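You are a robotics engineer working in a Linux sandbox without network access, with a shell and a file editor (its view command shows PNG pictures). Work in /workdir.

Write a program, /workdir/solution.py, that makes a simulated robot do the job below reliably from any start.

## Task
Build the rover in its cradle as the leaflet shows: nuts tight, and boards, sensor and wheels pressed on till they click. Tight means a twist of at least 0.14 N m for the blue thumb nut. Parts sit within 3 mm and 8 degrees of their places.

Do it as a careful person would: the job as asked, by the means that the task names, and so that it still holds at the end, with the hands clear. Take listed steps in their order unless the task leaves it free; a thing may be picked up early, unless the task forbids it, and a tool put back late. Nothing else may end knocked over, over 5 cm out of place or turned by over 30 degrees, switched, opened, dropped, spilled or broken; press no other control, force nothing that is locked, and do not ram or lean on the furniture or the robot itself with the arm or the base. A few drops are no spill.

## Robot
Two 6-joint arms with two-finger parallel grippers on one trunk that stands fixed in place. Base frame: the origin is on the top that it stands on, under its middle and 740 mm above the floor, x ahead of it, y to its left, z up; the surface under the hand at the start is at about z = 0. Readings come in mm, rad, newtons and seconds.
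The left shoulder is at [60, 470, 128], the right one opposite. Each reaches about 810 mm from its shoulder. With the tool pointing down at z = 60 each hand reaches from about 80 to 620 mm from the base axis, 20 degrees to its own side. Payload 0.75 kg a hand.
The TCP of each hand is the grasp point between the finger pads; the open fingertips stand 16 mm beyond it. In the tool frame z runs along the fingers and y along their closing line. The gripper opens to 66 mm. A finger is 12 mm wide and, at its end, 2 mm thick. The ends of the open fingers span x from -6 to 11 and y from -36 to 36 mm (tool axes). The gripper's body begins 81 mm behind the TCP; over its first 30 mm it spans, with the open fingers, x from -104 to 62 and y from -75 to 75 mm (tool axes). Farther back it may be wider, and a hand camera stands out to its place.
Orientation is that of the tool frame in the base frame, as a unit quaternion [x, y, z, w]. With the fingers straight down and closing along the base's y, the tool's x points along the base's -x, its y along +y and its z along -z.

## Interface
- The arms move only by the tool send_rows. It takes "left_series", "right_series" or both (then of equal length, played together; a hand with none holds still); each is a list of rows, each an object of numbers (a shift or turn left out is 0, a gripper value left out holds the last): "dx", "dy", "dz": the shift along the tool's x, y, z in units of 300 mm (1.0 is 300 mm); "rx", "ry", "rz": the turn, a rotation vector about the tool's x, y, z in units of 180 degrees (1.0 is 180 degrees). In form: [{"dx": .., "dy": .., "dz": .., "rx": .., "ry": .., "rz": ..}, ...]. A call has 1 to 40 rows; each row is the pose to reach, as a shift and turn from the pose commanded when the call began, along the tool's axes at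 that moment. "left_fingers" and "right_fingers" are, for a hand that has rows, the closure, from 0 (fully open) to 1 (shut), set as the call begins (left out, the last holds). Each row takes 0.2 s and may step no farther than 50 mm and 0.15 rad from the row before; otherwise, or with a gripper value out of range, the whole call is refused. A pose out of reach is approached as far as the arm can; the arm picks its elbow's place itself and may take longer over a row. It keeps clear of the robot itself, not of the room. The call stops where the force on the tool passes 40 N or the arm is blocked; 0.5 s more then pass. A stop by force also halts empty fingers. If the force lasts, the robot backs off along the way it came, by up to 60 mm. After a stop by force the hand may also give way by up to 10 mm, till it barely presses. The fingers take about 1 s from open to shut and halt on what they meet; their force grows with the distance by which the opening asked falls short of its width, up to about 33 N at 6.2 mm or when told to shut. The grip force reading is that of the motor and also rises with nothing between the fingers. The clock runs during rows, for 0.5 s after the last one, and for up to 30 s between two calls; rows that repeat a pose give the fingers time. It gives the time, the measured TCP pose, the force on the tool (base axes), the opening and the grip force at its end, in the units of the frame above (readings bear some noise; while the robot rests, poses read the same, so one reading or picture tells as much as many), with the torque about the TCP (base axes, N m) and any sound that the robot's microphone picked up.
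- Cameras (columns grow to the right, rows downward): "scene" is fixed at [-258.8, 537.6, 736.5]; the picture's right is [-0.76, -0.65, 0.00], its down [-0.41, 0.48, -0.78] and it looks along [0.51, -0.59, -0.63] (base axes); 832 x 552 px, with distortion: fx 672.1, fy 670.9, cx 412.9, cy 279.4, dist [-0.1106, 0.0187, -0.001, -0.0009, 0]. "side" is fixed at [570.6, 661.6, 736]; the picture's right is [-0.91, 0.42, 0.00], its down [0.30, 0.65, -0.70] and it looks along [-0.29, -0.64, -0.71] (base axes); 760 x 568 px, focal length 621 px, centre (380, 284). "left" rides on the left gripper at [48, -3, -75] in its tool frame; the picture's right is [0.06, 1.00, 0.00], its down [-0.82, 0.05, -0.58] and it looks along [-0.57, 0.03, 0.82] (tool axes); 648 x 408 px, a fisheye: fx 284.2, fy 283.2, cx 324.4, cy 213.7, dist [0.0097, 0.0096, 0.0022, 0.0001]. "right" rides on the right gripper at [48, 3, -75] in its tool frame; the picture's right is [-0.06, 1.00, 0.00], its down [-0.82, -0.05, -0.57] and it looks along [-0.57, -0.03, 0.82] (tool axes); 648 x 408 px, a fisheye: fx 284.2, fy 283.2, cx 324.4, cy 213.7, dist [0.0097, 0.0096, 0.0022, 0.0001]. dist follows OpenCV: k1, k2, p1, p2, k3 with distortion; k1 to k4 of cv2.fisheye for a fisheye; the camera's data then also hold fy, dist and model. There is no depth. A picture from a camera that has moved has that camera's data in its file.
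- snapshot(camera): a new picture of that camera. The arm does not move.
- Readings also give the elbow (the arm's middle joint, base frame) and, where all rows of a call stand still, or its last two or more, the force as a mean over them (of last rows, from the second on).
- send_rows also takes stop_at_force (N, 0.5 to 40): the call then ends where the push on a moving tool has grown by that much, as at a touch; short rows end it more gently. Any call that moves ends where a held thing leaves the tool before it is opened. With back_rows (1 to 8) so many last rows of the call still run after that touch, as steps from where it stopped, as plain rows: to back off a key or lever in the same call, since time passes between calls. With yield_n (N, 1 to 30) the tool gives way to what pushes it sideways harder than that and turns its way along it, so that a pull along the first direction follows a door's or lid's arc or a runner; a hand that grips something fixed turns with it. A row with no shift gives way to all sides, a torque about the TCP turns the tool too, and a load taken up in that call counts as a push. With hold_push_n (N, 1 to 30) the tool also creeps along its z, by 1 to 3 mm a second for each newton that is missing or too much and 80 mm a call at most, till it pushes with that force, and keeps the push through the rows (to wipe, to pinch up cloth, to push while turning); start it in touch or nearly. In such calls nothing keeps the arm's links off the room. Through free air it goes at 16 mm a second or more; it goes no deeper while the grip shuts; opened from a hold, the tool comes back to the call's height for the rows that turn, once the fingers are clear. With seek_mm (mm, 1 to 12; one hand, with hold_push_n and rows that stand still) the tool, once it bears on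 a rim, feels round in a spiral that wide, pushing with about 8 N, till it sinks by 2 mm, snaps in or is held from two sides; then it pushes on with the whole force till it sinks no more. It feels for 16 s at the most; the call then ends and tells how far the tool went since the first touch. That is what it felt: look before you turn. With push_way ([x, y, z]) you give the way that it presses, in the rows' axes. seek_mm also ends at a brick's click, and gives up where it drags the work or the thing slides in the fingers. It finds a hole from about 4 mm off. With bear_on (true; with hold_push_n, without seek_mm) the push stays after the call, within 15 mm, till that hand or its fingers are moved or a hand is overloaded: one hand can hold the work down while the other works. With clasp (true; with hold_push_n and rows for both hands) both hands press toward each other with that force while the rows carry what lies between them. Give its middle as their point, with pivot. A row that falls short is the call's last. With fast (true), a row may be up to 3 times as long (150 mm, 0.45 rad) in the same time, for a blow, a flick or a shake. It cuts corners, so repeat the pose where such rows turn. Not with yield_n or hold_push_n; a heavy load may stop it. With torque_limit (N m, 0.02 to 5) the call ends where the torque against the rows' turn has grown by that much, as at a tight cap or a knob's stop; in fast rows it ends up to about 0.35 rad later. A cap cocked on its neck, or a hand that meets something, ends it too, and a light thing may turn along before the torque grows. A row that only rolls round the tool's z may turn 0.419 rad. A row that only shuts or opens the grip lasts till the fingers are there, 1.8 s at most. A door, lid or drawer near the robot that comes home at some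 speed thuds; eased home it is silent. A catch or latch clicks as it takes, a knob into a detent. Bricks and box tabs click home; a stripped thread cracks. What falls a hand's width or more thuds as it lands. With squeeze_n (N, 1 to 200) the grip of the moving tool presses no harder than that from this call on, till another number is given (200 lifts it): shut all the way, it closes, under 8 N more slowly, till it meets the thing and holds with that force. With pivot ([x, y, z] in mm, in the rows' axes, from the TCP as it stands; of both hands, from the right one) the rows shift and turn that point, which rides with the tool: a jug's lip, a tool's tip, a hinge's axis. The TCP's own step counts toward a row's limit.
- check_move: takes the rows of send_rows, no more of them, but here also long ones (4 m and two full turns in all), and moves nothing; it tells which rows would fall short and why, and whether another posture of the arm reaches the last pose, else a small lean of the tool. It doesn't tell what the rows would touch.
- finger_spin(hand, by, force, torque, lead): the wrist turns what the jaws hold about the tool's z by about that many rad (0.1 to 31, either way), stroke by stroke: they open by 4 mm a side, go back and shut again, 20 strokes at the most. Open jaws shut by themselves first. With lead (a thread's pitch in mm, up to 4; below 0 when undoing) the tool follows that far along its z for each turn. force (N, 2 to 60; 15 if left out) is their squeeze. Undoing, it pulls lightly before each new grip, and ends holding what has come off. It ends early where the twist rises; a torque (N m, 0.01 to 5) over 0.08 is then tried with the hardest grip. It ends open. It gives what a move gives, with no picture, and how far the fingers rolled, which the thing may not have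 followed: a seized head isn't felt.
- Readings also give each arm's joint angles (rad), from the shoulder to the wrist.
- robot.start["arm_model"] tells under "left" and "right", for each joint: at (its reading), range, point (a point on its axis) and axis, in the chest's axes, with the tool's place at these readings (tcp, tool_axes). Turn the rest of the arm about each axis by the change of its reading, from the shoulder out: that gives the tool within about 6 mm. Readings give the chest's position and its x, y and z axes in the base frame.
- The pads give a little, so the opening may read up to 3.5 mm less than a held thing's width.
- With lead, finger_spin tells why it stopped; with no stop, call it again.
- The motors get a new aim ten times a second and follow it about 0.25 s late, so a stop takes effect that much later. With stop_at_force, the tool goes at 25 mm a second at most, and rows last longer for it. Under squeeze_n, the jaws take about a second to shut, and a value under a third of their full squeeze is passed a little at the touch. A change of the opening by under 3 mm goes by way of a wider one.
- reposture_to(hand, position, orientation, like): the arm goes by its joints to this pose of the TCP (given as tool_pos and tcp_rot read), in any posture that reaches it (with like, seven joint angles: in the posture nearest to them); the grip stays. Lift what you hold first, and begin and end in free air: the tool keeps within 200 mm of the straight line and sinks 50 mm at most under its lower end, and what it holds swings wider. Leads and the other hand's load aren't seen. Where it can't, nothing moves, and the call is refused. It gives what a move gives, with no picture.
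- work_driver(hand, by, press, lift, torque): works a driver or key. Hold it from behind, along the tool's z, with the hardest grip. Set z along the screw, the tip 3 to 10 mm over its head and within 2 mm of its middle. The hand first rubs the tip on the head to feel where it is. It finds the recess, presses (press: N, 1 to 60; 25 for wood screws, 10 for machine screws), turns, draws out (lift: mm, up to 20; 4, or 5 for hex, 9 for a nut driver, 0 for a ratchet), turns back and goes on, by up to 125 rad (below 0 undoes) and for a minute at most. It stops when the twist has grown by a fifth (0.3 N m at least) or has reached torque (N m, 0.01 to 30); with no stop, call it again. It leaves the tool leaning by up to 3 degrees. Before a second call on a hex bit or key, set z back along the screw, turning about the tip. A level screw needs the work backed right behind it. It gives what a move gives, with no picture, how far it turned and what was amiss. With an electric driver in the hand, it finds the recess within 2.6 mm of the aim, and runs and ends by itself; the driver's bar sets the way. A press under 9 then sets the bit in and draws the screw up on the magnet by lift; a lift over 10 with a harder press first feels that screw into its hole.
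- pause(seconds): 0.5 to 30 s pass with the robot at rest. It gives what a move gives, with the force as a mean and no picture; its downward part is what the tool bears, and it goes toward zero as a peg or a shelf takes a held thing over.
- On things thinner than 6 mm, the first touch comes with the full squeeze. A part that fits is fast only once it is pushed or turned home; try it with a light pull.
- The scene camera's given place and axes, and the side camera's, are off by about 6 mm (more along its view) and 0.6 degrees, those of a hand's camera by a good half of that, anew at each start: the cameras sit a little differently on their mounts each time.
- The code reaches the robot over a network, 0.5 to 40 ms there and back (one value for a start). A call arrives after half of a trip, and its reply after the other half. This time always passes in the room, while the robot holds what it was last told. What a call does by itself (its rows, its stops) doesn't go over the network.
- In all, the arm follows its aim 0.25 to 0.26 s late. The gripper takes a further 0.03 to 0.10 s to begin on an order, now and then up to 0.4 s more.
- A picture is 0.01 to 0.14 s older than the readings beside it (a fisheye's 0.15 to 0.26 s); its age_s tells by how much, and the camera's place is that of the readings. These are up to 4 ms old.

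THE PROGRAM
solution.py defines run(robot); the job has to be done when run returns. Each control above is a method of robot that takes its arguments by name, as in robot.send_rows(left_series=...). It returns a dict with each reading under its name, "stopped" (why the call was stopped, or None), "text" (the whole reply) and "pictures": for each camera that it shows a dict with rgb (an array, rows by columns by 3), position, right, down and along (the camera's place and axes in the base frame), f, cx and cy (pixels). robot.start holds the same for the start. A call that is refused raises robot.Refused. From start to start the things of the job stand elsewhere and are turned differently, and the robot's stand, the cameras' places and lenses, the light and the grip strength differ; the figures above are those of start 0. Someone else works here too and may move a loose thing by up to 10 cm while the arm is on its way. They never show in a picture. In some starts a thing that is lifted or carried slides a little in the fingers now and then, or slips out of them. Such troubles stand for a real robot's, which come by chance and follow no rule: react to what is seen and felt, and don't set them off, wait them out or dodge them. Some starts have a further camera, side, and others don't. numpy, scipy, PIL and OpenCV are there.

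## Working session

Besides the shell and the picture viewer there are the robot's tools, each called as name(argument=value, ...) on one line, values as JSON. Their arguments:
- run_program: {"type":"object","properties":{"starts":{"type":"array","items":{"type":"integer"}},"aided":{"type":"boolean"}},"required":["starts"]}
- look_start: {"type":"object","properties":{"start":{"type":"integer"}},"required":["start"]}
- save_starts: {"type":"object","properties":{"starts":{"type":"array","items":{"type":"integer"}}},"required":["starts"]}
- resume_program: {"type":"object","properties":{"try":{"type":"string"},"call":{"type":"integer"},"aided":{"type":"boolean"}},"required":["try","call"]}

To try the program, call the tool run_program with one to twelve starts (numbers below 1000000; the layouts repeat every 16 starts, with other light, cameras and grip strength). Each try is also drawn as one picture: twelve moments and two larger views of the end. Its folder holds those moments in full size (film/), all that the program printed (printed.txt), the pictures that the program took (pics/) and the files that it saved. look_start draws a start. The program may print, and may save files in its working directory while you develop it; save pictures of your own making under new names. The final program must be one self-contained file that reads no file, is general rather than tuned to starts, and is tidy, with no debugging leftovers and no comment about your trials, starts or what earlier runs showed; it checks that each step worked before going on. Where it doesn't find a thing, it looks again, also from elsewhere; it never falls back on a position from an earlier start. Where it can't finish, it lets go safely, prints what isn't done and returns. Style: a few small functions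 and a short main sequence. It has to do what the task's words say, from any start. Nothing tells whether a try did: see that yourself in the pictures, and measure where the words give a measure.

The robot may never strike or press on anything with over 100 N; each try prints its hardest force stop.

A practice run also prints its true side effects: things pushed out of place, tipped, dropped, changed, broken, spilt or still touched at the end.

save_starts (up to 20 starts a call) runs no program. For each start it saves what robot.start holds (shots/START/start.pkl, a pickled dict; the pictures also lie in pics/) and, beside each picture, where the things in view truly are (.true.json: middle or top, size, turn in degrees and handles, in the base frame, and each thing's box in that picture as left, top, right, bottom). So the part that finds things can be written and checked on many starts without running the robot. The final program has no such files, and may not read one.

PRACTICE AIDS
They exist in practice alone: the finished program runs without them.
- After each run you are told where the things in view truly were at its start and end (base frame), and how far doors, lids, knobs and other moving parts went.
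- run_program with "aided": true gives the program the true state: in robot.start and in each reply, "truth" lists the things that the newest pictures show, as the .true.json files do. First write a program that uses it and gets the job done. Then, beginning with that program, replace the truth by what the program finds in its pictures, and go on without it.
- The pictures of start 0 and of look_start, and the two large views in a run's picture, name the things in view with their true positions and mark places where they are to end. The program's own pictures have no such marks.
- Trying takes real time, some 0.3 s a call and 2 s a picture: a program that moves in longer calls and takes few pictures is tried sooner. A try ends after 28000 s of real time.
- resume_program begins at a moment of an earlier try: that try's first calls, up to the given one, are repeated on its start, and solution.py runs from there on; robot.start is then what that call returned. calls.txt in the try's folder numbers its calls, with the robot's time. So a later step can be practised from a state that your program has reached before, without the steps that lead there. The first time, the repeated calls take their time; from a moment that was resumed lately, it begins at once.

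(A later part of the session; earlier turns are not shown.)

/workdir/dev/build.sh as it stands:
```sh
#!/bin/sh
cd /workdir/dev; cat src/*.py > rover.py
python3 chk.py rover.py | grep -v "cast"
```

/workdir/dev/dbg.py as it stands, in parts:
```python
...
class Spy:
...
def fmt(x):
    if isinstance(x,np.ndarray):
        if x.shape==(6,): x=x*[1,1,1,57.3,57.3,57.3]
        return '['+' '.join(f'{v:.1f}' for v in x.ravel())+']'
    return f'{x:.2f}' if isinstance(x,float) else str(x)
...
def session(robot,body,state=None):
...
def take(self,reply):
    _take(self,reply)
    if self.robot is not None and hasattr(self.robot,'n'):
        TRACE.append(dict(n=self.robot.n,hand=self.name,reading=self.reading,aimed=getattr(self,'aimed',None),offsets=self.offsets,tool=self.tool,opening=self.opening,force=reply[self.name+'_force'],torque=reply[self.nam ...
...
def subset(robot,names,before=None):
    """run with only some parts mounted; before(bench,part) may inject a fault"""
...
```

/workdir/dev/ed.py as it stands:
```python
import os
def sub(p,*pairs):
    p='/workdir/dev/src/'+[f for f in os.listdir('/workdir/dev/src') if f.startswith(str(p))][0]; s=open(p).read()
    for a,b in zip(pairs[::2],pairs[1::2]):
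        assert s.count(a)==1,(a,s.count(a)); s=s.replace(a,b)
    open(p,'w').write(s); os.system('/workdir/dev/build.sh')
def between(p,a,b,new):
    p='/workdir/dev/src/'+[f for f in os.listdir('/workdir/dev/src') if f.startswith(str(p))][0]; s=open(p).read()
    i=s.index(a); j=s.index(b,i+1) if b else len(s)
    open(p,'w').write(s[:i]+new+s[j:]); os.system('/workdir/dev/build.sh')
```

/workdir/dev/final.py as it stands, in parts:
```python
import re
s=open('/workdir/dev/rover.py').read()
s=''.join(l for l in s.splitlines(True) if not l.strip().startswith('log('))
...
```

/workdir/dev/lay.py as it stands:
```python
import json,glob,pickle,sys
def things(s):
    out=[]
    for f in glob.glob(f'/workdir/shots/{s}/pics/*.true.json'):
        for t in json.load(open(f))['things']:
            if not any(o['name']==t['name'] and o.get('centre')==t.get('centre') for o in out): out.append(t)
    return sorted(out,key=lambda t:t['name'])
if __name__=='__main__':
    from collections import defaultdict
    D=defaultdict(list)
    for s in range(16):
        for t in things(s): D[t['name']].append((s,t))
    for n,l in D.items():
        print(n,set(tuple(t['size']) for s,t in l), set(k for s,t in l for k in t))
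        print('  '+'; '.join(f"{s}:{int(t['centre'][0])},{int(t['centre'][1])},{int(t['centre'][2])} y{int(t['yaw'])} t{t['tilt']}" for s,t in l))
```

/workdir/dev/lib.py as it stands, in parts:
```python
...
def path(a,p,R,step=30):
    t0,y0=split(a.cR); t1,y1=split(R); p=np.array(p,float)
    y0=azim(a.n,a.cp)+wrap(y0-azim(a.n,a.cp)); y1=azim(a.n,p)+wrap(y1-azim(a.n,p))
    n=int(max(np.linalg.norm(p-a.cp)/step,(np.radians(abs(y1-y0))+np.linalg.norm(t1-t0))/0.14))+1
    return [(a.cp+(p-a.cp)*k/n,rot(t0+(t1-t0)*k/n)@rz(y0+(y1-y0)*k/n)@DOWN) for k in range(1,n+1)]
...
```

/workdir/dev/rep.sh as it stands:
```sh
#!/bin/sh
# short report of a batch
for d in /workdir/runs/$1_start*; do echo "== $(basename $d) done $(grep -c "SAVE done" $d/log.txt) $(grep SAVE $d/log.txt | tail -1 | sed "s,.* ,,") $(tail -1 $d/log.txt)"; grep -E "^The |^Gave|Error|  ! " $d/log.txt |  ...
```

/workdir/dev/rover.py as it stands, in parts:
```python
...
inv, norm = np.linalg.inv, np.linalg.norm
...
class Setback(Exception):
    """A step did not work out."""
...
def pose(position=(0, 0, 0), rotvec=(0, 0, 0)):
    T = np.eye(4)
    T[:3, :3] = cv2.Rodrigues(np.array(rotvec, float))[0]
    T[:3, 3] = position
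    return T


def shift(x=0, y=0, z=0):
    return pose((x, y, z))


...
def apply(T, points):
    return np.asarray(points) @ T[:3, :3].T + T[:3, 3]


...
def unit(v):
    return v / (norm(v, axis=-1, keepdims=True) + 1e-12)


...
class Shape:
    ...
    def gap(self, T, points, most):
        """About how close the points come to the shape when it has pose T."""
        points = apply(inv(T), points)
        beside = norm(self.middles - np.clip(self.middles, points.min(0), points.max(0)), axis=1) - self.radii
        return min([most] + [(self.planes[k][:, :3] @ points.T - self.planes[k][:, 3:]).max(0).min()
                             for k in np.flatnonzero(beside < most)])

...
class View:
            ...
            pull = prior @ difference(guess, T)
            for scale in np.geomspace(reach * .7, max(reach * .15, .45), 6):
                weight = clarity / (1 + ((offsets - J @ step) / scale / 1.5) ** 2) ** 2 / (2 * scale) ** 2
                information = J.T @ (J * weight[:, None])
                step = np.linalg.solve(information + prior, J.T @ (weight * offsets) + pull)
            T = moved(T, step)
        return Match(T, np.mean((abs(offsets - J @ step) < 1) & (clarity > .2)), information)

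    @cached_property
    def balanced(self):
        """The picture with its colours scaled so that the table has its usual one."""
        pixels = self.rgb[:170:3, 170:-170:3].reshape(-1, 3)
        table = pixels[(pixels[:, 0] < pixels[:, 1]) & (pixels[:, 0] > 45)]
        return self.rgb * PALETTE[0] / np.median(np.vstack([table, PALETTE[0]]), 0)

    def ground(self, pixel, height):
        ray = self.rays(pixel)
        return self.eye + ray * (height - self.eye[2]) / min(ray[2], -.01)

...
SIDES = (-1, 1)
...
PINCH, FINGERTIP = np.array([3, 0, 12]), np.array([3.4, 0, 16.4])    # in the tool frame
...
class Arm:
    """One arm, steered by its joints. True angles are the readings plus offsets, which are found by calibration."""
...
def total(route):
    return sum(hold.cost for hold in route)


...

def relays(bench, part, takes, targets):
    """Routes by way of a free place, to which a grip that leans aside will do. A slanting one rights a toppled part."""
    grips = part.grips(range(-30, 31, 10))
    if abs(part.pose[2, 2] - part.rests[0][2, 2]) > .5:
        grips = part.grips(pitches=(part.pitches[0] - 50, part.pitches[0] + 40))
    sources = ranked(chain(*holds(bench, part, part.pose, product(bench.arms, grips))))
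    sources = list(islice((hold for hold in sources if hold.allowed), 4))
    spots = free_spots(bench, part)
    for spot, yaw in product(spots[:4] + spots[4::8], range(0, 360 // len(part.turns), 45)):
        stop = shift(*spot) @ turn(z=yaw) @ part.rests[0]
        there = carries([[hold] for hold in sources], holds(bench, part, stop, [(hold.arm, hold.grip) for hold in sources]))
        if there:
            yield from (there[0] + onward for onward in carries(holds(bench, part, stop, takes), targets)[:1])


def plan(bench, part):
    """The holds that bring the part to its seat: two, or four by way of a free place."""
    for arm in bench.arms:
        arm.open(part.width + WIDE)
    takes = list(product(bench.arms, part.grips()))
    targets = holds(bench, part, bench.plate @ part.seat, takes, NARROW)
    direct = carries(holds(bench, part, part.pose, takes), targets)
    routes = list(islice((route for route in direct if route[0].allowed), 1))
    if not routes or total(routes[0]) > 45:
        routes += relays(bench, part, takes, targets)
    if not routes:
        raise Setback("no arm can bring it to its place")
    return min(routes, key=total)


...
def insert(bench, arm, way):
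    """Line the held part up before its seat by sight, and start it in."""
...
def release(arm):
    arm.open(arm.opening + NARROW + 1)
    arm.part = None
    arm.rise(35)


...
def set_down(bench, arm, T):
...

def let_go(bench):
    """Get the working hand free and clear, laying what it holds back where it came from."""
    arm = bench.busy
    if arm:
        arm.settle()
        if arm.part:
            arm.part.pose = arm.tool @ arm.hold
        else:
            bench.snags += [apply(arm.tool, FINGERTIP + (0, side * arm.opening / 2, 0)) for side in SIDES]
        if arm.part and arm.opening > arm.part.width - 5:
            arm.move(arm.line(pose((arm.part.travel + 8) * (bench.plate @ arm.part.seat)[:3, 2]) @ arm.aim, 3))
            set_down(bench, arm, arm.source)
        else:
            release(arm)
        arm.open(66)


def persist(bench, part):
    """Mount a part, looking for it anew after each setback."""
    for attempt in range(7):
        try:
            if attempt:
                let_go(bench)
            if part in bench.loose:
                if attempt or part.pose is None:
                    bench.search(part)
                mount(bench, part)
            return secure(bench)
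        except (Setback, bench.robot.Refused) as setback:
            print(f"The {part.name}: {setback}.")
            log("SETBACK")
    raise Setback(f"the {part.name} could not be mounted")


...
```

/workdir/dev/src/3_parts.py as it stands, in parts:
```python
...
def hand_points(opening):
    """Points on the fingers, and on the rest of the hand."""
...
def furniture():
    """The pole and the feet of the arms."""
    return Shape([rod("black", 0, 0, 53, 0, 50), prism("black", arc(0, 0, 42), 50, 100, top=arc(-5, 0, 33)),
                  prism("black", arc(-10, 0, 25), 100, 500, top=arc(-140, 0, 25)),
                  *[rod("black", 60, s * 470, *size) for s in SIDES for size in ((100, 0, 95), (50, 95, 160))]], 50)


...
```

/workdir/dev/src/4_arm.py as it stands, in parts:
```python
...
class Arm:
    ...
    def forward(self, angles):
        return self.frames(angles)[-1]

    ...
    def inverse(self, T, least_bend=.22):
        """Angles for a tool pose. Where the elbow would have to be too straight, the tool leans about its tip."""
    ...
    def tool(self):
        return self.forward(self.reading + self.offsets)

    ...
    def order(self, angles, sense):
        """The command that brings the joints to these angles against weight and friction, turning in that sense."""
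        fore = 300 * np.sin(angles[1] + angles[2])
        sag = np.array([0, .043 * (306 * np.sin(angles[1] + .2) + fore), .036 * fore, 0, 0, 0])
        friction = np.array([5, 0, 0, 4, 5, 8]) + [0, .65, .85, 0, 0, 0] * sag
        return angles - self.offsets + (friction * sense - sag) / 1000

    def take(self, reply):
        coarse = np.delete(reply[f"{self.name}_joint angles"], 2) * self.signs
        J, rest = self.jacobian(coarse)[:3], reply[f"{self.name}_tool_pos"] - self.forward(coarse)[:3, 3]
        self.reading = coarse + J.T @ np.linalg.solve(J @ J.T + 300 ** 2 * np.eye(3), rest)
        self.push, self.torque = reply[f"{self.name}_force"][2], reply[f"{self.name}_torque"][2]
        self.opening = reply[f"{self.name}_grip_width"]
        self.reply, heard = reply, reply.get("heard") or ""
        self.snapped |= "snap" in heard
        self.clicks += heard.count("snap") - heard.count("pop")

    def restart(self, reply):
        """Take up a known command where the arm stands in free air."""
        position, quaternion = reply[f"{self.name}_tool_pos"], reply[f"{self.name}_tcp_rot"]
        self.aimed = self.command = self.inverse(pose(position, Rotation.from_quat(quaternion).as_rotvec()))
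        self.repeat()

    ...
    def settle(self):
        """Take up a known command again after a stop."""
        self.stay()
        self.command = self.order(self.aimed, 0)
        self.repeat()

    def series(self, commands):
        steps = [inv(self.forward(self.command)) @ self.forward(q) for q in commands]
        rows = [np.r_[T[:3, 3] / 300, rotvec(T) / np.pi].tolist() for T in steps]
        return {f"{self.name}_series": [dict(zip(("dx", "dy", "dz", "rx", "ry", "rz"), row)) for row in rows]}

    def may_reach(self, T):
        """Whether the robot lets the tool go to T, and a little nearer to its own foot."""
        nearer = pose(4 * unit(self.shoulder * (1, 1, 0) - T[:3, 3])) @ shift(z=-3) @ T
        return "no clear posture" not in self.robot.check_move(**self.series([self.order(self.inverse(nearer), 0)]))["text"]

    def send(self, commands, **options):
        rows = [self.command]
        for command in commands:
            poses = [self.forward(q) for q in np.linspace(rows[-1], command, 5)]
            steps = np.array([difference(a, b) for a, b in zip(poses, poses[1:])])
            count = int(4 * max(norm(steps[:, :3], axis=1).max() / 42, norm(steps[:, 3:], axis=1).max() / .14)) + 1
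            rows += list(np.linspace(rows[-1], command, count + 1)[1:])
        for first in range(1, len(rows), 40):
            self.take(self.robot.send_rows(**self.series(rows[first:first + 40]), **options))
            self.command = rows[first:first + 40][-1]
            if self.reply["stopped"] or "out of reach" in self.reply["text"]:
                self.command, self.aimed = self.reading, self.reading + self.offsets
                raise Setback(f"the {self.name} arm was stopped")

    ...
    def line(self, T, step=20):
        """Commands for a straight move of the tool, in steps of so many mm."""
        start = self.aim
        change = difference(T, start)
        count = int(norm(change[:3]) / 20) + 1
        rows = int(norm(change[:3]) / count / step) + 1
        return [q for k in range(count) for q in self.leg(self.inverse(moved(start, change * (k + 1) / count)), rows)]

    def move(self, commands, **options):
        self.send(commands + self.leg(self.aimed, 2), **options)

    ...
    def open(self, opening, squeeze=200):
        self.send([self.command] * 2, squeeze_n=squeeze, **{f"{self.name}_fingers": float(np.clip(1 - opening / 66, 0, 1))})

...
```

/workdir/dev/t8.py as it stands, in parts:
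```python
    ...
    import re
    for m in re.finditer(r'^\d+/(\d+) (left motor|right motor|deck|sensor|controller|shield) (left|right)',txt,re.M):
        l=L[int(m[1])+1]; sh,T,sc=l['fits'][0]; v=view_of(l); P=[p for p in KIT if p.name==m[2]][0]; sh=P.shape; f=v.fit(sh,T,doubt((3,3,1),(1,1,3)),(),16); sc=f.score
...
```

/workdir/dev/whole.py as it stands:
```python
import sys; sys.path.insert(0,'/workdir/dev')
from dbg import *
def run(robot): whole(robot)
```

View /workdir/runs/063_start81/film.png

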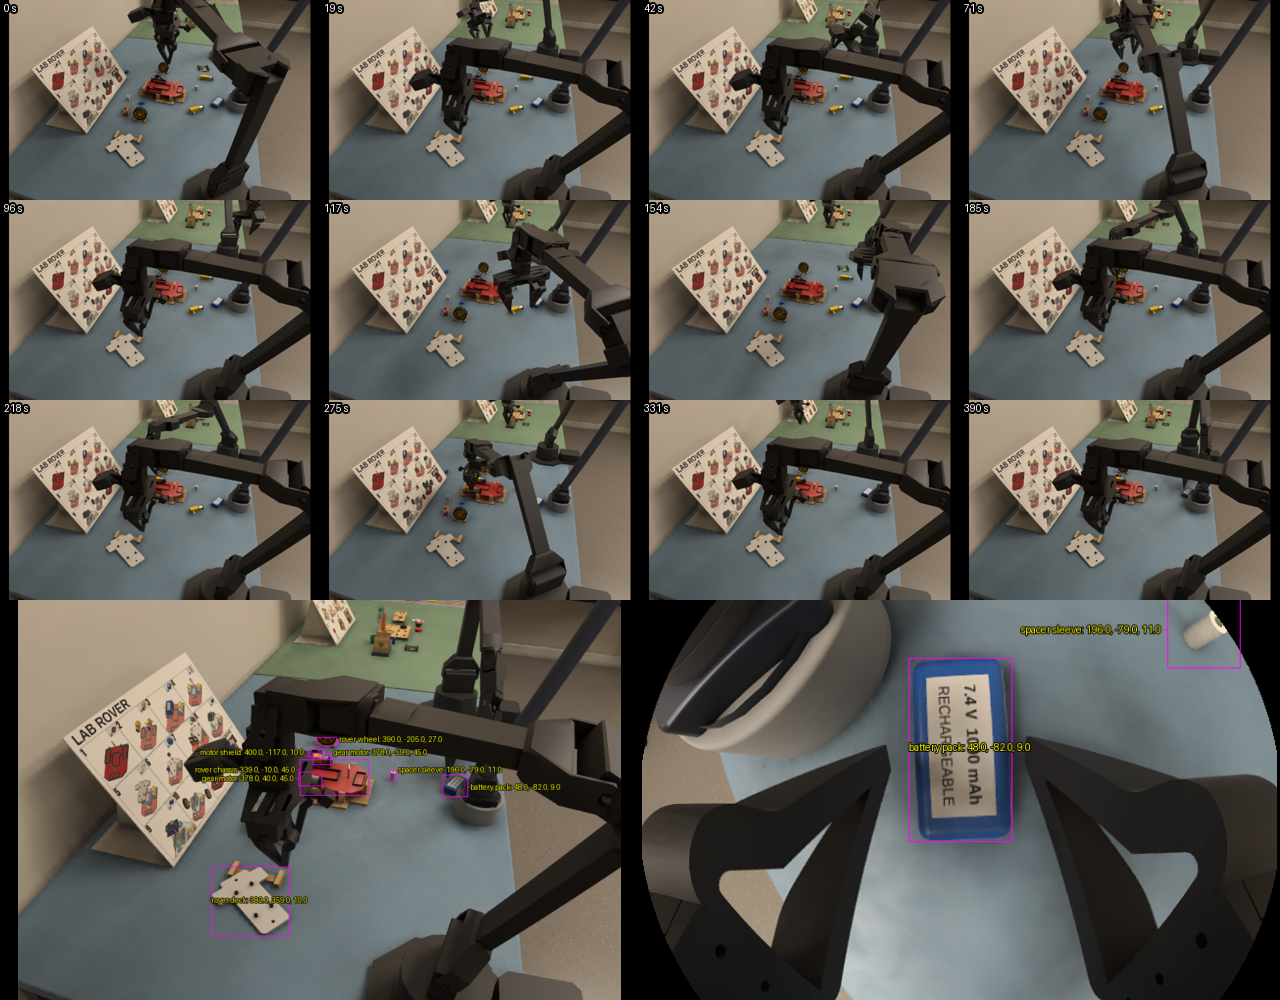

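```bash
cd /workdir; cat > solution.py <<'E'
import sys; sys.path.insert(0,'/workdir/dev')
from dbg import *
def run(robot):
    s=robot.start; arm=Arm(robot,-1); arm.restart(s); T0=arm.forward(arm.command); print(T0.round(2))
    F=furniture()
    def ask(T):
        t=robot.check_move(**arm.series([arm.inverse(T)]))["text"]
        f,b=hand_points(48)
        return round(F.gap(np.eye(4),apply(T,f),99)),round(F.gap(np.eye(4),apply(T,b),99)),round(norm(apply(T,b)[:,:2],axis=1).min()),t[:170].replace('\n',' ')
    for d in ((0,0,0),(0,0,6),(0,0,12),(0,0,35),(0,0,70),(0,0,110),(0,0,-6),(0,0,-12),(0,-6,0),(0,6,0),(6,0,0),(-6,0,0),(0,-12,-12),(0,-12,35)):
        print(d,*ask(shift(*d)@T0))
    for d in (-60,-30,-10,10): print('along',d,*ask(T0@shift(z=d)))
E
```

```text
(no output)
```

resume_program(try="062_start81", call=193)

```text
start 81: the program ran to its end; ended at 391 s after 19 calls; force stops 0; side effects: none; picture: runs/066_start81/film.png
truly, at the start (base frame, mm): gear motor middle [172.0, 85.0, 11.0], turned -145.0 degrees; spacer sleeve middle [196.0, -79.0, 11.0], turned -45.0 degrees; gear motor middle [157.0, -192.0, 11.0], turned 9.0 degrees; spacer sleeve middle [483.0, 79.0, 11.0], turned -44.0 degrees; battery pack middle [91.0, 8.0, 9.0], turned 155.0 degrees; rover deck middle [382.0, 359.0, 10.0], turned -126.0 degrees; rover wheel middle [390.0, 185.0, 27.0], turned 0.0 degrees; blue thumb nut middle [580.0, -146.0, 7.0], turned -177.0 degrees; rover wheel middle [390.0, -205.0, 27.0], turned 0.0 degrees; blue thumb nut middle [416.0, 89.0, 7.0], turned -123.0 degrees; rover controller board middle [183.0, -296.0, 5.0], turned 17.0 degrees; motor shield middle [400.0, -117.0, 10.0], turned -163.0 degrees; distance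 sensor middle [459.0, 165.0, 14.0], turned 106.0 degrees; rover chassis middle [339.0, -10.0, 45.0], turned -90.0 degrees; rover leaflet middle [656.0, 113.0, 133.0], turned -90.0 degrees
truly, at the end (base frame, mm): gear motor middle [378.0, 40.0, 45.0], turned 176.0 degrees; spacer sleeve middle [196.0, -79.0, 11.0], turned -45.0 degrees; gear motor middle [378.0, -59.0, 45.0], turned 4.0 degrees; spacer sleeve middle [483.0, 79.0, 11.0], turned -44.0 degrees; battery pack middle [48.0, -82.0, 9.0], turned 155.0 degrees; rover deck middle [382.0, 359.0, 10.0], turned -126.0 degrees; rover wheel middle [390.0, 185.0, 27.0], turned 0.0 degrees; blue thumb nut middle [580.0, -146.0, 7.0], turned -177.0 degrees; rover wheel middle [390.0, -205.0, 27.0], turned 0.0 degrees; blue thumb nut middle [416.0, 89.0, 7.0], turned -123.0 degrees; rover controller board middle [183.0, -296.0, 5.0], turned 17.0 degrees; motor shield middle [400.0, -117.0, 10.0], turned -163.0 degrees; distance sensor middle [459.0, 165.0, 14.0], turned 106.0 degrees; rover chassis middle [339.0, -10.0, 45.0], turned -90.0 degrees
[[  0.35   0.92   0.19  25.8 ]
 [  0.78  -0.4    0.49 -85.7 ]
 [  0.52  -0.02  -0.85  32.1 ]
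 [  0.     0.     0.     1.  ]]
(0, 0, 0) 8 26 58 every row is in reach
(0, 0, 6) 8 25 58 every row is in reach
(0, 0, 12) 8 25 58 every row is in reach
(0, 0, 35) 9 25 58 every row is in reach
(0, 0, 70) 28 25 58 every row is in reach
(0, 0, 110) 34 29 58 every row is in reach
(0, 0, -6) 8 26 58 every row is in reach
(0, 0, -12) 8 26 58 every row is in reach
(0, -6, 0) 14 31 64 every row is in reach
(0, 6, 0) 3 20 52 every row is in reach
(6, 0, 0) 9 25 55 every row is in reach
(-6, 0, 0) 8 27 60 every row is in reach
(0, -12, -12) 20 37 69 every row is in reach
(0, -12, 35) 20 36 69 every row is in reach
along -60 37 54 89 every row is in reach
along -30 22 40 74 every row is in reach
along -10 13 30 63 every row is in reach
along 10 4 21 53 every row is in reach
```

```bash
cd /workdir; cat > solution.py <<'E'
import sys; sys.path.insert(0,'/workdir/dev')
from dbg import *
def run(robot):
    s=robot.start; arm=Arm(Spy(robot),-1); arm.restart(s); T0=arm.forward(arm.command)
    F=furniture()
    def go(name,T,n=1):
        qs=list(np.linspace(arm.command,arm.inverse(T),n+1)[1:])
        c=robot.check_move(**arm.series(qs))["text"]
        try: arm.send(qs+qs[-1:]); r='ok'
        except Setback: r=[l for l in arm.reply['text'].splitlines() if 'out of reach' in l][0][55:]
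        f,b=hand_points(round(arm.opening)); U=arm.tool
        print(name,fmt(U[:3,3]),arm.opening,round(F.gap(np.eye(4),apply(U,f),99),1),round(F.gap(np.eye(4),apply(U,b),99)),arm.reply['right_force'],c[:100],r)
        if r!='ok': arm.restart(arm.reply)
    go('up35',shift(z=35)@T0,6)
    go('back30',T0@shift(z=-30),6)
    go('in0',T0,10)
    go('in10',T0@shift(z=10),4)
    go('in10',T0@shift(z=10),4)
    arm.open(55)
    go('up35',shift(z=35)@arm.tool,6)
    go('back30',arm.tool@shift(z=-30),6)
    go('in0',T0,10)
    go('away',shift(y=-20)@arm.tool,4)
    arm.open(48)
    go('in0',T0,10)
    go('side',shift(y=6)@T0,6)
    go('up35',shift(z=35)@arm.tool,1)
E
```

```text
(no output)
```

resume_program(try="062_start81", call=193)

```text
start 81: the program ran to its end; ended at 416 s after 27 calls; force stops 0; side effects: none; picture: runs/067_start81/film.png
truly, at the start (base frame, mm): gear motor middle [172.0, 85.0, 11.0], turned -145.0 degrees; spacer sleeve middle [196.0, -79.0, 11.0], turned -45.0 degrees; gear motor middle [157.0, -192.0, 11.0], turned 9.0 degrees; spacer sleeve middle [483.0, 79.0, 11.0], turned -44.0 degrees; battery pack middle [91.0, 8.0, 9.0], turned 155.0 degrees; rover deck middle [382.0, 359.0, 10.0], turned -126.0 degrees; rover wheel middle [390.0, 185.0, 27.0], turned 0.0 degrees; blue thumb nut middle [580.0, -146.0, 7.0], turned -177.0 degrees; rover wheel middle [390.0, -205.0, 27.0], turned 0.0 degrees; blue thumb nut middle [416.0, 89.0, 7.0], turned -123.0 degrees; rover controller board middle [183.0, -296.0, 5.0], turned 17.0 degrees; motor shield middle [400.0, -117.0, 10.0], turned -163.0 degrees; distance sensor middle [459.0, 165.0, 14.0], turned 106.0 degrees; rover chassis middle [339.0, -10.0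, 45.0], turned -90.0 degrees; rover leaflet middle [656.0, 113.0, 133.0], turned -90.0 degrees
truly, at the end (base frame, mm): gear motor middle [378.0, 40.0, 45.0], turned 176.0 degrees; spacer sleeve middle [196.0, -79.0, 11.0], turned -45.0 degrees; gear motor middle [378.0, -59.0, 45.0], turned 4.0 degrees; spacer sleeve middle [483.0, 79.0, 11.0], turned -44.0 degrees; battery pack middle [51.0, -83.0, 9.0], turned 157.0 degrees; rover deck middle [382.0, 359.0, 10.0], turned -126.0 degrees; rover wheel middle [390.0, 185.0, 27.0], turned 0.0 degrees; blue thumb nut middle [580.0, -146.0, 7.0], turned -177.0 degrees; rover wheel middle [390.0, -205.0, 27.0], turned 0.0 degrees; blue thumb nut middle [416.0, 89.0, 7.0], turned -123.0 degrees; rover controller board middle [183.0, -296.0, 5.0], turned 17.0 degrees; motor shield middle [400.0, -117.0, 10.0], turned -163.0 degrees; distance sensor middle [459.0, 165.0, 14.0], turned 106.0 degrees; rover chassis middle [339.0, -10.0, 45.0], turned -90.0 degrees
up35 [27.5 -92.2 54.0] 47.8 15.3 28 [0.0, -0.6, -3.7] every row is in reach ok
back30 [22.9 -101.9 50.2] 47.8 24.3 39 [-0.2, 5.9, -1.1] every row is in reach ok
in0 [24.9 -92.3 26.0] 47.8 15.2 31 [-0.8, -4.6, 1.9] every row is in reach ok
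in10 [27.1 -87.0 18.3] 47.8 10.2 25 [0.5, -5.2, 2.6] every row is in reach ok
in10 [27.2 -86.5 18.5] 47.8 9.7 25 [1.8, -4.1, 2.5] every row is in reach ok
up35 [31.6 -94.4 41.0] 54.9 16.4 28 [0.6, -0.6, -5.0] every row is in reach ok
back30 [27.8 -109.5 59.4] 54.9 30.9 40 [-1.1, 5.4, -2.9] every row is in reach ok
in0 [24.2 -87.8 29.6] 54.9 8.8 27 [-0.1, 0.7, 2.5] every row is in reach ok
away [27.4 -109.5 22.0] 54.9 30.8 45 [-0.8, 6.2, -2.7] every row is in reach ok
in0 [24.6 -91.3 25.7] 47.8 14.1 30 [0.1, -4.8, 0.0] every row is in reach ok
side [25.3 -85.7 26.4] 47.8 8.6 24 [0.3, -4.9, 0.8] every row is in reach ok
up35 [27.0 -92.2 49.4] 47.8 15.5 26 [0.1, 0.3, -3.9] every row is in reach ok
```

```bash
cd /workdir; cat > solution.py <<'E'
import sys; sys.path.insert(0,'/workdir/dev')
from dbg import *
def run(robot):
    s=robot.start; print([l for l in s['text'].splitlines() if l.startswith('right')]); arm=Arm(Spy(robot),-1); arm.restart(s); T0=arm.forward(arm.command)
    F=furniture()
    def ask(T):
        t=robot.check_move(**arm.series([arm.inverse(T)]))["text"]
        f,b=hand_points(round(arm.opening))
        return round(F.gap(np.eye(4),apply(T,f),99)),round(F.gap(np.eye(4),apply(T,b),99)),t[:260].replace('\n',' ')
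    for z in (-10,0,10,35,100):
        for y in range(0,60,3):
            a=ask(shift(0,y,z)@T0)
            if 'every' not in a[2]: break
        print(z,y,*a)
E
```

```text
(no output)
```

resume_program(try="062_start81", call=196)

```text
start 81: the program ran to its end; ended at 393 s after 29 calls; force stops 0; side effects: none; picture: runs/068_start81/film.png
truly, at the start (base frame, mm): gear motor middle [172.0, 85.0, 11.0], turned -145.0 degrees; spacer sleeve middle [196.0, -79.0, 11.0], turned -45.0 degrees; gear motor middle [157.0, -192.0, 11.0], turned 9.0 degrees; spacer sleeve middle [483.0, 79.0, 11.0], turned -44.0 degrees; battery pack middle [91.0, 8.0, 9.0], turned 155.0 degrees; rover deck middle [382.0, 359.0, 10.0], turned -126.0 degrees; rover wheel middle [390.0, 185.0, 27.0], turned 0.0 degrees; blue thumb nut middle [580.0, -146.0, 7.0], turned -177.0 degrees; rover wheel middle [390.0, -205.0, 27.0], turned 0.0 degrees; blue thumb nut middle [416.0, 89.0, 7.0], turned -123.0 degrees; rover controller board middle [183.0, -296.0, 5.0], turned 17.0 degrees; motor shield middle [400.0, -117.0, 10.0], turned -163.0 degrees; distance sensor middle [459.0, 165.0, 14.0], turned 106.0 degrees; rover chassis middle [339.0, -10.0, 45.0], turned -90.0 degrees; rover leaflet middle [656.0, 113.0, 133.0], turned -90.0 degrees
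truly, at the end (base frame, mm): gear motor middle [378.0, 40.0, 45.0], turned 176.0 degrees; spacer sleeve middle [196.0, -79.0, 11.0], turned -45.0 degrees; gear motor middle [378.0, -59.0, 45.0], turned 4.0 degrees; spacer sleeve middle [483.0, 79.0, 11.0], turned -44.0 degrees; battery pack middle [48.0, -82.0, 9.0], turned 155.0 degrees; rover deck middle [382.0, 359.0, 10.0], turned -126.0 degrees; rover wheel middle [390.0, 185.0, 27.0], turned 0.0 degrees; blue thumb nut middle [580.0, -146.0, 7.0], turned -177.0 degrees; rover wheel middle [390.0, -205.0, 27.0], turned 0.0 degrees; blue thumb nut middle [416.0, 89.0, 7.0], turned -123.0 degrees; rover controller board middle [183.0, -296.0, 5.0], turned 17.0 degrees; motor shield middle [400.0, -117.0, 10.0], turned -163.0 degrees; distance sensor middle [459.0, 165.0, 14.0], turned 106.0 degrees; rover chassis middle [339.0, -10.0, 45.0], turned -90.0 degrees
['right_tool_pos: [26.0, -86.6, 31.6]', 'right_tcp_rot: [0.807, 0.525, 0.22, -0.156]', 'right_force: [0.3, 0.7, -3.4]', 'right_torque: [0.03, 0.04, -0.02]', 'right_grip_width: 54.9', 'right_gripper_force: 0.0', 'right_joint angles: [1.817, 0.101, 0.0, 2.283, -0.826, 0.426, -1.773]', 'right_elbow: [38.0, -382.9, 420.1]', "right hand out of reach, approached as far as the arm can: row 1 (row 1: the arm would meet the robot's body; short by 8.0 mm and 0.0 rad)", "right joints allow a turn about the tool's z of: [0.0, -1.222]"]
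-10 12 -4 15 right hand would fall short: row 1 (row 1: the arm would meet the robot's body; short by 5.0 mm and 0.0 rad; no clear posture reaches the last pose from here; it does with the tool turned by [0.087, 0.209, 0.14] rad about the base axes)
0 12 -4 14 right hand would fall short: row 1 (row 1: the arm would meet the robot's body; short by 5.0 mm and 0.0 rad; no clear posture reaches the last pose from here; it does with the tool turned by [0.192, 0.401, 0.279] rad about the base axes)
10 9 -1 17 right hand would fall short: row 1 (row 1: the arm would meet the robot's body; short by 5.0 mm and 0.0 rad; no clear posture reaches the last pose from here; it does with the tool turned by [0.192, 0.401, 0.279] rad about the base axes)
35 9 4 16 right hand would fall short: row 1 (row 1: the arm would meet the robot's body; short by 14.0 mm and 0.0 rad; another posture of the arm reaches the last pose)
100 27 6 4 right hand would fall short: row 1 (row 1: the arm would meet the robot's body; short by 82.0 mm and 0.0 rad; another posture of the arm reaches the last pose)
```

```bash
cd /workdir/dev; python3 - <<'E'
from ed import *
between(4,"    def may_reach","    def send(",'''    def may_reach(self, T, margin):
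        """Whether the robot lets the tool go to T, and by the margin nearer to the arm's foot or the pole."""
        way = unit(min(self.shoulder * (1, 1, 0) - T[:3, 3], -T[:3, 3], key=norm))
        command = self.order(self.inverse(pose(margin * (way - .75 * Z)) @ T), 0)
        return "no clear posture" not in self.robot.check_move(**self.series([command]))["text"]

''')
sub(4,'''        self.opening = reply[f"{self.name}_grip_width"]
''','''        self.opening, self.gripping = reply[f"{self.name}_grip_width"], reply[f"{self.name}_gripper_force"] > 3
''')
sub(6,'''    @cached_property
    def allowed(self):
        return self.arm.may_reach(self.pose @ self.grip)''','''    def allowed(self, margin):
        return self.arm.may_reach(self.pose @ self.grip, margin)''',
"def relays(bench, part, takes, targets):","def relays(bench, part, takes, targets, margin):",
"if hold.allowed), 4))","if hold.allowed(margin)), 4))")
between(6,"    routes = list(islice((route for route in direct",None,'''    for margin in (4, 0):
        routes = list(islice((route for route in direct if route[0].allowed(margin)), 1))
        if not routes or total(routes[0]) > 45:
            routes += relays(bench, part, takes, targets, margin)
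        if routes:
            return min(routes, key=total)
    raise Setback("no arm can bring it to its place")


''')
between(7,"def let_go(bench):","def persist",'''def let_go(bench):
    """Get the working hand free and clear, laying what it holds back where it came from."""
    arm = bench.busy
    if arm:
        arm.settle()
        if arm.part:
            arm.part.pose = arm.tool @ arm.hold
        else:
            bench.snags += [apply(arm.tool, FINGERTIP + (0, side * arm.opening / 2, 0)) for side in SIDES]
        if arm.part and arm.opening > arm.part.width - 5:
            arm.move(arm.line(pose((arm.part.travel + 8) * (bench.plate @ arm.part.seat)[:3, 2]) @ arm.aim, 3))
            set_down(bench, arm, arm.source)
        elif arm.part or arm.gripping:
            release(arm)
        else:
            arm.move(arm.line(arm.aim @ shift(z=-35), 6))
        arm.open(66)


''')
sub(7,"for attempt in range(7):","for attempt in range(10):")
E
./build.sh; cd ..; cat > solution.py <<'E'
import sys; sys.path.insert(0,'/workdir/dev')
from dbg import *
def run(robot): subset(robot,('left motor','right motor','battery'))
E
```

```text
ARGS 982 ('may_reach', True)
ARGS 982 ('may_reach', True)
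ARGS 1060 ('relays', False)
```

run_program(starts=[81,87], aided=true)

```text
start 81: the program ran to its end; ended at 352 s after 179 calls; force stops 0; side effects: none; picture: runs/069_start81/film.png
truly, at the start (base frame, mm): gear motor middle [172.0, 85.0, 11.0], turned -145.0 degrees; spacer sleeve middle [196.0, -79.0, 11.0], turned -45.0 degrees; gear motor middle [157.0, -192.0, 11.0], turned 9.0 degrees; spacer sleeve middle [483.0, 79.0, 11.0], turned -44.0 degrees; battery pack middle [91.0, 8.0, 9.0], turned 155.0 degrees; rover deck middle [382.0, 359.0, 10.0], turned -126.0 degrees; rover wheel middle [390.0, 185.0, 27.0], turned 0.0 degrees; blue thumb nut middle [580.0, -146.0, 7.0], turned -177.0 degrees; rover wheel middle [390.0, -205.0, 27.0], turned 0.0 degrees; blue thumb nut middle [416.0, 89.0, 7.0], turned -123.0 degrees; rover controller board middle [183.0, -296.0, 5.0], turned 17.0 degrees; motor shield middle [400.0, -117.0, 10.0], turned -163.0 degrees; distance sensor middle [459.0, 165.0, 14.0], turned 106.0 degrees; rover chassis middle [339.0, -10.0, 45.0], turned -90.0 degrees; rover leaflet middle [656.0, 113.0, 133.0], turned -90.0 degrees
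truly, at the end (base frame, mm): gear motor middle [378.0, 39.0, 45.0], turned 175.0 degrees; spacer sleeve middle [196.0, -79.0, 11.0], turned -45.0 degrees; gear motor middle [377.0, -60.0, 45.0], turned 4.0 degrees; spacer sleeve middle [483.0, 79.0, 11.0], turned -44.0 degrees; battery pack middle [351.0, -10.0, 43.0], turned -91.0 degrees; rover deck middle [382.0, 359.0, 10.0], turned -126.0 degrees; rover wheel middle [390.0, 185.0, 27.0], turned 0.0 degrees; blue thumb nut middle [580.0, -146.0, 7.0], turned -177.0 degrees; rover wheel middle [390.0, -205.0, 27.0], turned 0.0 degrees; blue thumb nut middle [416.0, 89.0, 7.0], turned -123.0 degrees; rover controller board middle [183.0, -296.0, 5.0], turned 17.0 degrees; motor shield middle [400.0, -117.0, 10.0], turned -163.0 degrees; distance sensor middle [459.0, 165.0, 14.0], turned 106.0 degrees; rover chassis middle [339.0, -10.0, 45.0], turned -91.0 degrees; rover leaflet middle [656.0, 113.0, 133.0], turned -90.0 degrees

start 87: the program ran to its end; ended at 344 s after 176 calls; force stops 0; side effects: none; picture: runs/069_start87/film.png
truly, at the start (base frame, mm): gear motor middle [156.0, 204.0, 11.0], turned 145.0 degrees; spacer sleeve middle [448.0, -151.0, 11.0], turned -23.0 degrees; gear motor middle [171.0, -225.0, 11.0], turned 25.0 degrees; spacer sleeve middle [267.0, 116.0, 11.0], turned -162.0 degrees; battery pack middle [184.0, -132.0, 9.0], turned 158.0 degrees; rover deck middle [330.0, 371.0, 13.0], turned -36.0 degrees; rover wheel middle [340.0, 185.0, 27.0], turned 0.0 degrees; blue thumb nut middle [165.0, 64.0, 7.0], turned -28.0 degrees; rover wheel middle [340.0, -205.0, 27.0], turned 0.0 degrees; blue thumb nut middle [273.0, -147.0, 7.0], turned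 -144.0 degrees; rover controller board middle [-11.0, -283.0, 5.0], turned 25.0 degrees; motor shield middle [348.0, -345.0, 10.0], turned -42.0 degrees; distance sensor middle [436.0, 29.0, 14.0], turned 148.0 degrees; rover chassis middle [289.0, -10.0, 45.0], turned -90.0 degrees; rover leaflet middle [585.0, -54.0, 133.0], turned -93.0 degrees
truly, at the end (base frame, mm): gear motor middle [328.0, 39.0, 45.0], turned 175.0 degrees; spacer sleeve middle [448.0, -151.0, 11.0], turned -23.0 degrees; gear motor middle [328.0, -60.0, 45.0], turned 4.0 degrees; spacer sleeve middle [267.0, 116.0, 11.0], turned -162.0 degrees; battery pack middle [300.0, -10.0, 43.0], turned 90.0 degrees; rover deck middle [330.0, 371.0, 13.0], turned -36.0 degrees; rover wheel middle [340.0, 185.0, 27.0], turned 0.0 degrees; blue thumb nut middle [165.0, 64.0, 7.0], turned -28.0 degrees; rover wheel middle [340.0, -205.0, 27.0], turned 0.0 degrees; blue thumb nut middle [273.0, -147.0, 7.0], turned -144.0 degrees; rover controller board middle [-11.0, -283.0, 5.0], turned 25.0 degrees; motor shield middle [348.0, -345.0, 10.0], turned -42.0 degrees; distance sensor middle [436.0, 29.0, 14.0], turned 148.0 degrees; rover chassis middle [288.0, -10.0, 45.0], turned -90.0 degrees; rover leaflet middle [585.0, -54.0, 133.0], turned -93.0 degrees
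```

```bash
cd /workdir; dev/rep.sh 069; grep -A22 -m1 " battery " runs/069_start81/log.txt | cut -c1-150;  grep -B24 -m1 "does not go all" runs/069_start87/log.txt | grep -v pressed | cut -c1-130
```

```text
== 069_start81 done 3 t=352 real 355 cpu 37
== 069_start87 done 3 t=344 real 334 cpu 37
      1 The battery: it is not where it was.
139/52 battery left 14.90 20.18 0 [93.0 10.3 0.3] [0.0 20.0 0.0]
144/54 pick [-1.8 1.3 1.1 -0.5 0.2 0.2] [0.4 -0.9 0.5 -0.1 0.1 0.3]
146/55 pick [-1.5 -0.2 0.5 -0.4 0.2 -0.2] [0.1 -1.5 1.0 -0.2 0.0 0.2]
148/56 pick [1.3 -1.3 -1.2 0.1 0.2 -0.0] [-0.3 -0.8 0.2 0.0 0.1 0.2]
150/57 pick [-0.7 0.9 0.8 -0.1 -0.1 -0.1] [0.1 -1.2 0.8 -0.1 0.1 0.2]
153/57 closed [0.1 -0.9 1.2 -0.3 -0.0 0.0] 33.30 23.10
154/57 SAVE t=306
157/58 miss [-3.3 -0.5 21.6 -0.4 3.7 0.5] 0.99 0.79 [1.7 0.2 3.7 0.4 3.4 -0.2]
159/59 miss [0.1 -2.1 8.7 0.0 -0.0 0.1] 0.99 0.76 [1.9 0.3 3.6 0.1 3.6 -0.3]
161/60 miss [-0.1 1.0 7.8 -0.4 0.2 -0.2] 0.94 0.76 [1.9 0.1 3.5 0.5 3.5 -0.1]
163/61 miss [-1.0 0.7 7.7 -0.1 -0.1 0.0] 0.92 0.76 [1.8 0.1 3.6 0.6 3.6 -0.0]
165/62 miss [0.3 0.9 7.1 0.1 0.1 -0.0] 0.94 0.74 [1.9 0.1 3.5 0.6 3.6 -0.1]
167/63 miss [-0.5 0.5 8.9 -0.2 -0.1 -0.0] 0.91 0.74 [1.8 0.0 3.5 0.7 3.5 0.0]
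168/63 dipped
169/64 miss [-0.6 0.5 5.0 0.4 0.2 0.0] 0.92 0.76 [2.0 0.3 3.4 0.0 3.8 -0.3]
171/64 shaken
172/65 miss [0.3 0.1 0.3 -0.1 0.6 -0.0] 0.95 0.78 [2.2 0.2 3.5 0.4 4.7 -0.1]
174/65 pressed
175/66 miss [-0.6 0.4 0.5 0.1 0.8 -0.2] 0.93 0.78 [2.3 0.2 3.4 0.4 4.7 -0.1]
179/67 placed [-0.6 0.4 0.8 0.8 0.4 -0.3] 0.99 0.86
179/67 SAVE done t=352
real 355 cpu 37
```

```bash
cd /workdir; ls runs/069_start81/state*; grep "SAVE done" runs/069_start81/log.txt; N=$(grep "SAVE done" runs/069_start81/log.txt | sed -n 2p | cut -d/ -f1); cat > solution.py <<E
import sys; sys.path.insert(0,'/workdir/dev')
from dbg import *
def run(robot):
    def body(b):
        for a in b.arms: a.take(robot.start); a.settle()
        b.busy=b.arms[1]; persist(b,b.loose[0])
    session(robot,body,('069_start81',$N))
E
```

```text
runs/069_start81/state109.pkl
runs/069_start81/state120.pkl
runs/069_start81/state136.pkl
runs/069_start81/state154.pkl
runs/069_start81/state179.pkl
runs/069_start81/state67.pkl
runs/069_start81/state78.pkl
109/44 SAVE done t=222
136/52 SAVE done t=271
179/67 SAVE done t=352
```

resume_program(try="062_start81", call=146)

```text
start 81: the program ran to its end; ended at 434 s after 75 calls; force stops 0; side effects: none; picture: runs/070_start81/film.png
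truly, at the start (base frame, mm): gear motor middle [172.0, 85.0, 11.0], turned -145.0 degrees; spacer sleeve middle [196.0, -79.0, 11.0], turned -45.0 degrees; gear motor middle [157.0, -192.0, 11.0], turned 9.0 degrees; spacer sleeve middle [483.0, 79.0, 11.0], turned -44.0 degrees; battery pack middle [91.0, 8.0, 9.0], turned 155.0 degrees; rover deck middle [382.0, 359.0, 10.0], turned -126.0 degrees; rover wheel middle [390.0, 185.0, 27.0], turned 0.0 degrees; blue thumb nut middle [580.0, -146.0, 7.0], turned -177.0 degrees; rover wheel middle [390.0, -205.0, 27.0], turned 0.0 degrees; blue thumb nut middle [416.0, 89.0, 7.0], turned -123.0 degrees; rover controller board middle [183.0, -296.0, 5.0], turned 17.0 degrees; motor shield middle [400.0, -117.0, 10.0], turned -163.0 degrees; distance sensor middle [459.0, 165.0, 14.0], turned 106.0 degrees; rover chassis middle [339.0, -10.0, 45.0], turned -90.0 degrees; rover leaflet middle [656.0, 113.0, 133.0], turned -90.0 degrees
truly, at the end (base frame, mm): gear motor middle [378.0, 40.0, 45.0], turned 178.0 degrees; spacer sleeve middle [196.0, -79.0, 11.0], turned -45.0 degrees; gear motor middle [378.0, -59.0, 45.0], turned 4.0 degrees; spacer sleeve middle [483.0, 79.0, 11.0], turned -44.0 degrees; battery pack middle [350.0, -10.0, 43.0], turned 90.0 degrees; rover deck middle [382.0, 359.0, 10.0], turned -126.0 degrees; rover wheel middle [390.0, 185.0, 27.0], turned 0.0 degrees; blue thumb nut middle [580.0, -146.0, 7.0], turned -177.0 degrees; rover wheel middle [390.0, -205.0, 27.0], turned 0.0 degrees; blue thumb nut middle [416.0, 89.0, 7.0], turned -123.0 degrees; rover controller board middle [183.0, -296.0, 5.0], turned 17.0 degrees; motor shield middle [400.0, -117.0, 10.0], turned -163.0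 degrees; distance sensor middle [459.0, 165.0, 14.0], turned 106.0 degrees; rover chassis middle [339.0, -10.0, 45.0], turned -90.0 degrees; rover leaflet middle [656.0, 113.0, 133.0], turned -90.0 degrees
```

```bash
cd /workdir; grep -v " miss " runs/070_start81/log.txt | cut -c1-170
```

```text
141/-1 battery left 14.90 20.18 0 [93.0 10.3 0.3] [0.0 20.0 0.0]
The battery: it is not where it was.
143/0 SETBACK
150/2 around 0.00 [93.0 10.3 0.3] [95.3 9.1 0.1] False
181/16 around 0.95 [48.5 -79.1 -2.0] [48.1 -79.5 -0.3] [49.5 -78.8 -1.3 0.2 -0.3 63.9]
185/16 battery right 18.91 25.36 0 [49.5 -78.8 -1.3] [0.0 20.0 0.0]
189/18 pick [0.8 0.5 -0.3 0.5 -0.7 0.3] [-0.3 -0.1 -0.1 -0.1 0.0 0.1]
191/18 closed [-0.9 0.8 0.5 -0.1 1.1 -0.1] 33.30 22.70
192/18 SAVE t=402
203/23 dipped
206/24 pressed
211/26 placed [0.6 0.7 1.1 1.4 -1.2 0.1] 1.00 0.77
real 179 cpu 11
```

```bash
cd /workdir; cp dev/whole.py solution.py
```

```text
(no output)
```

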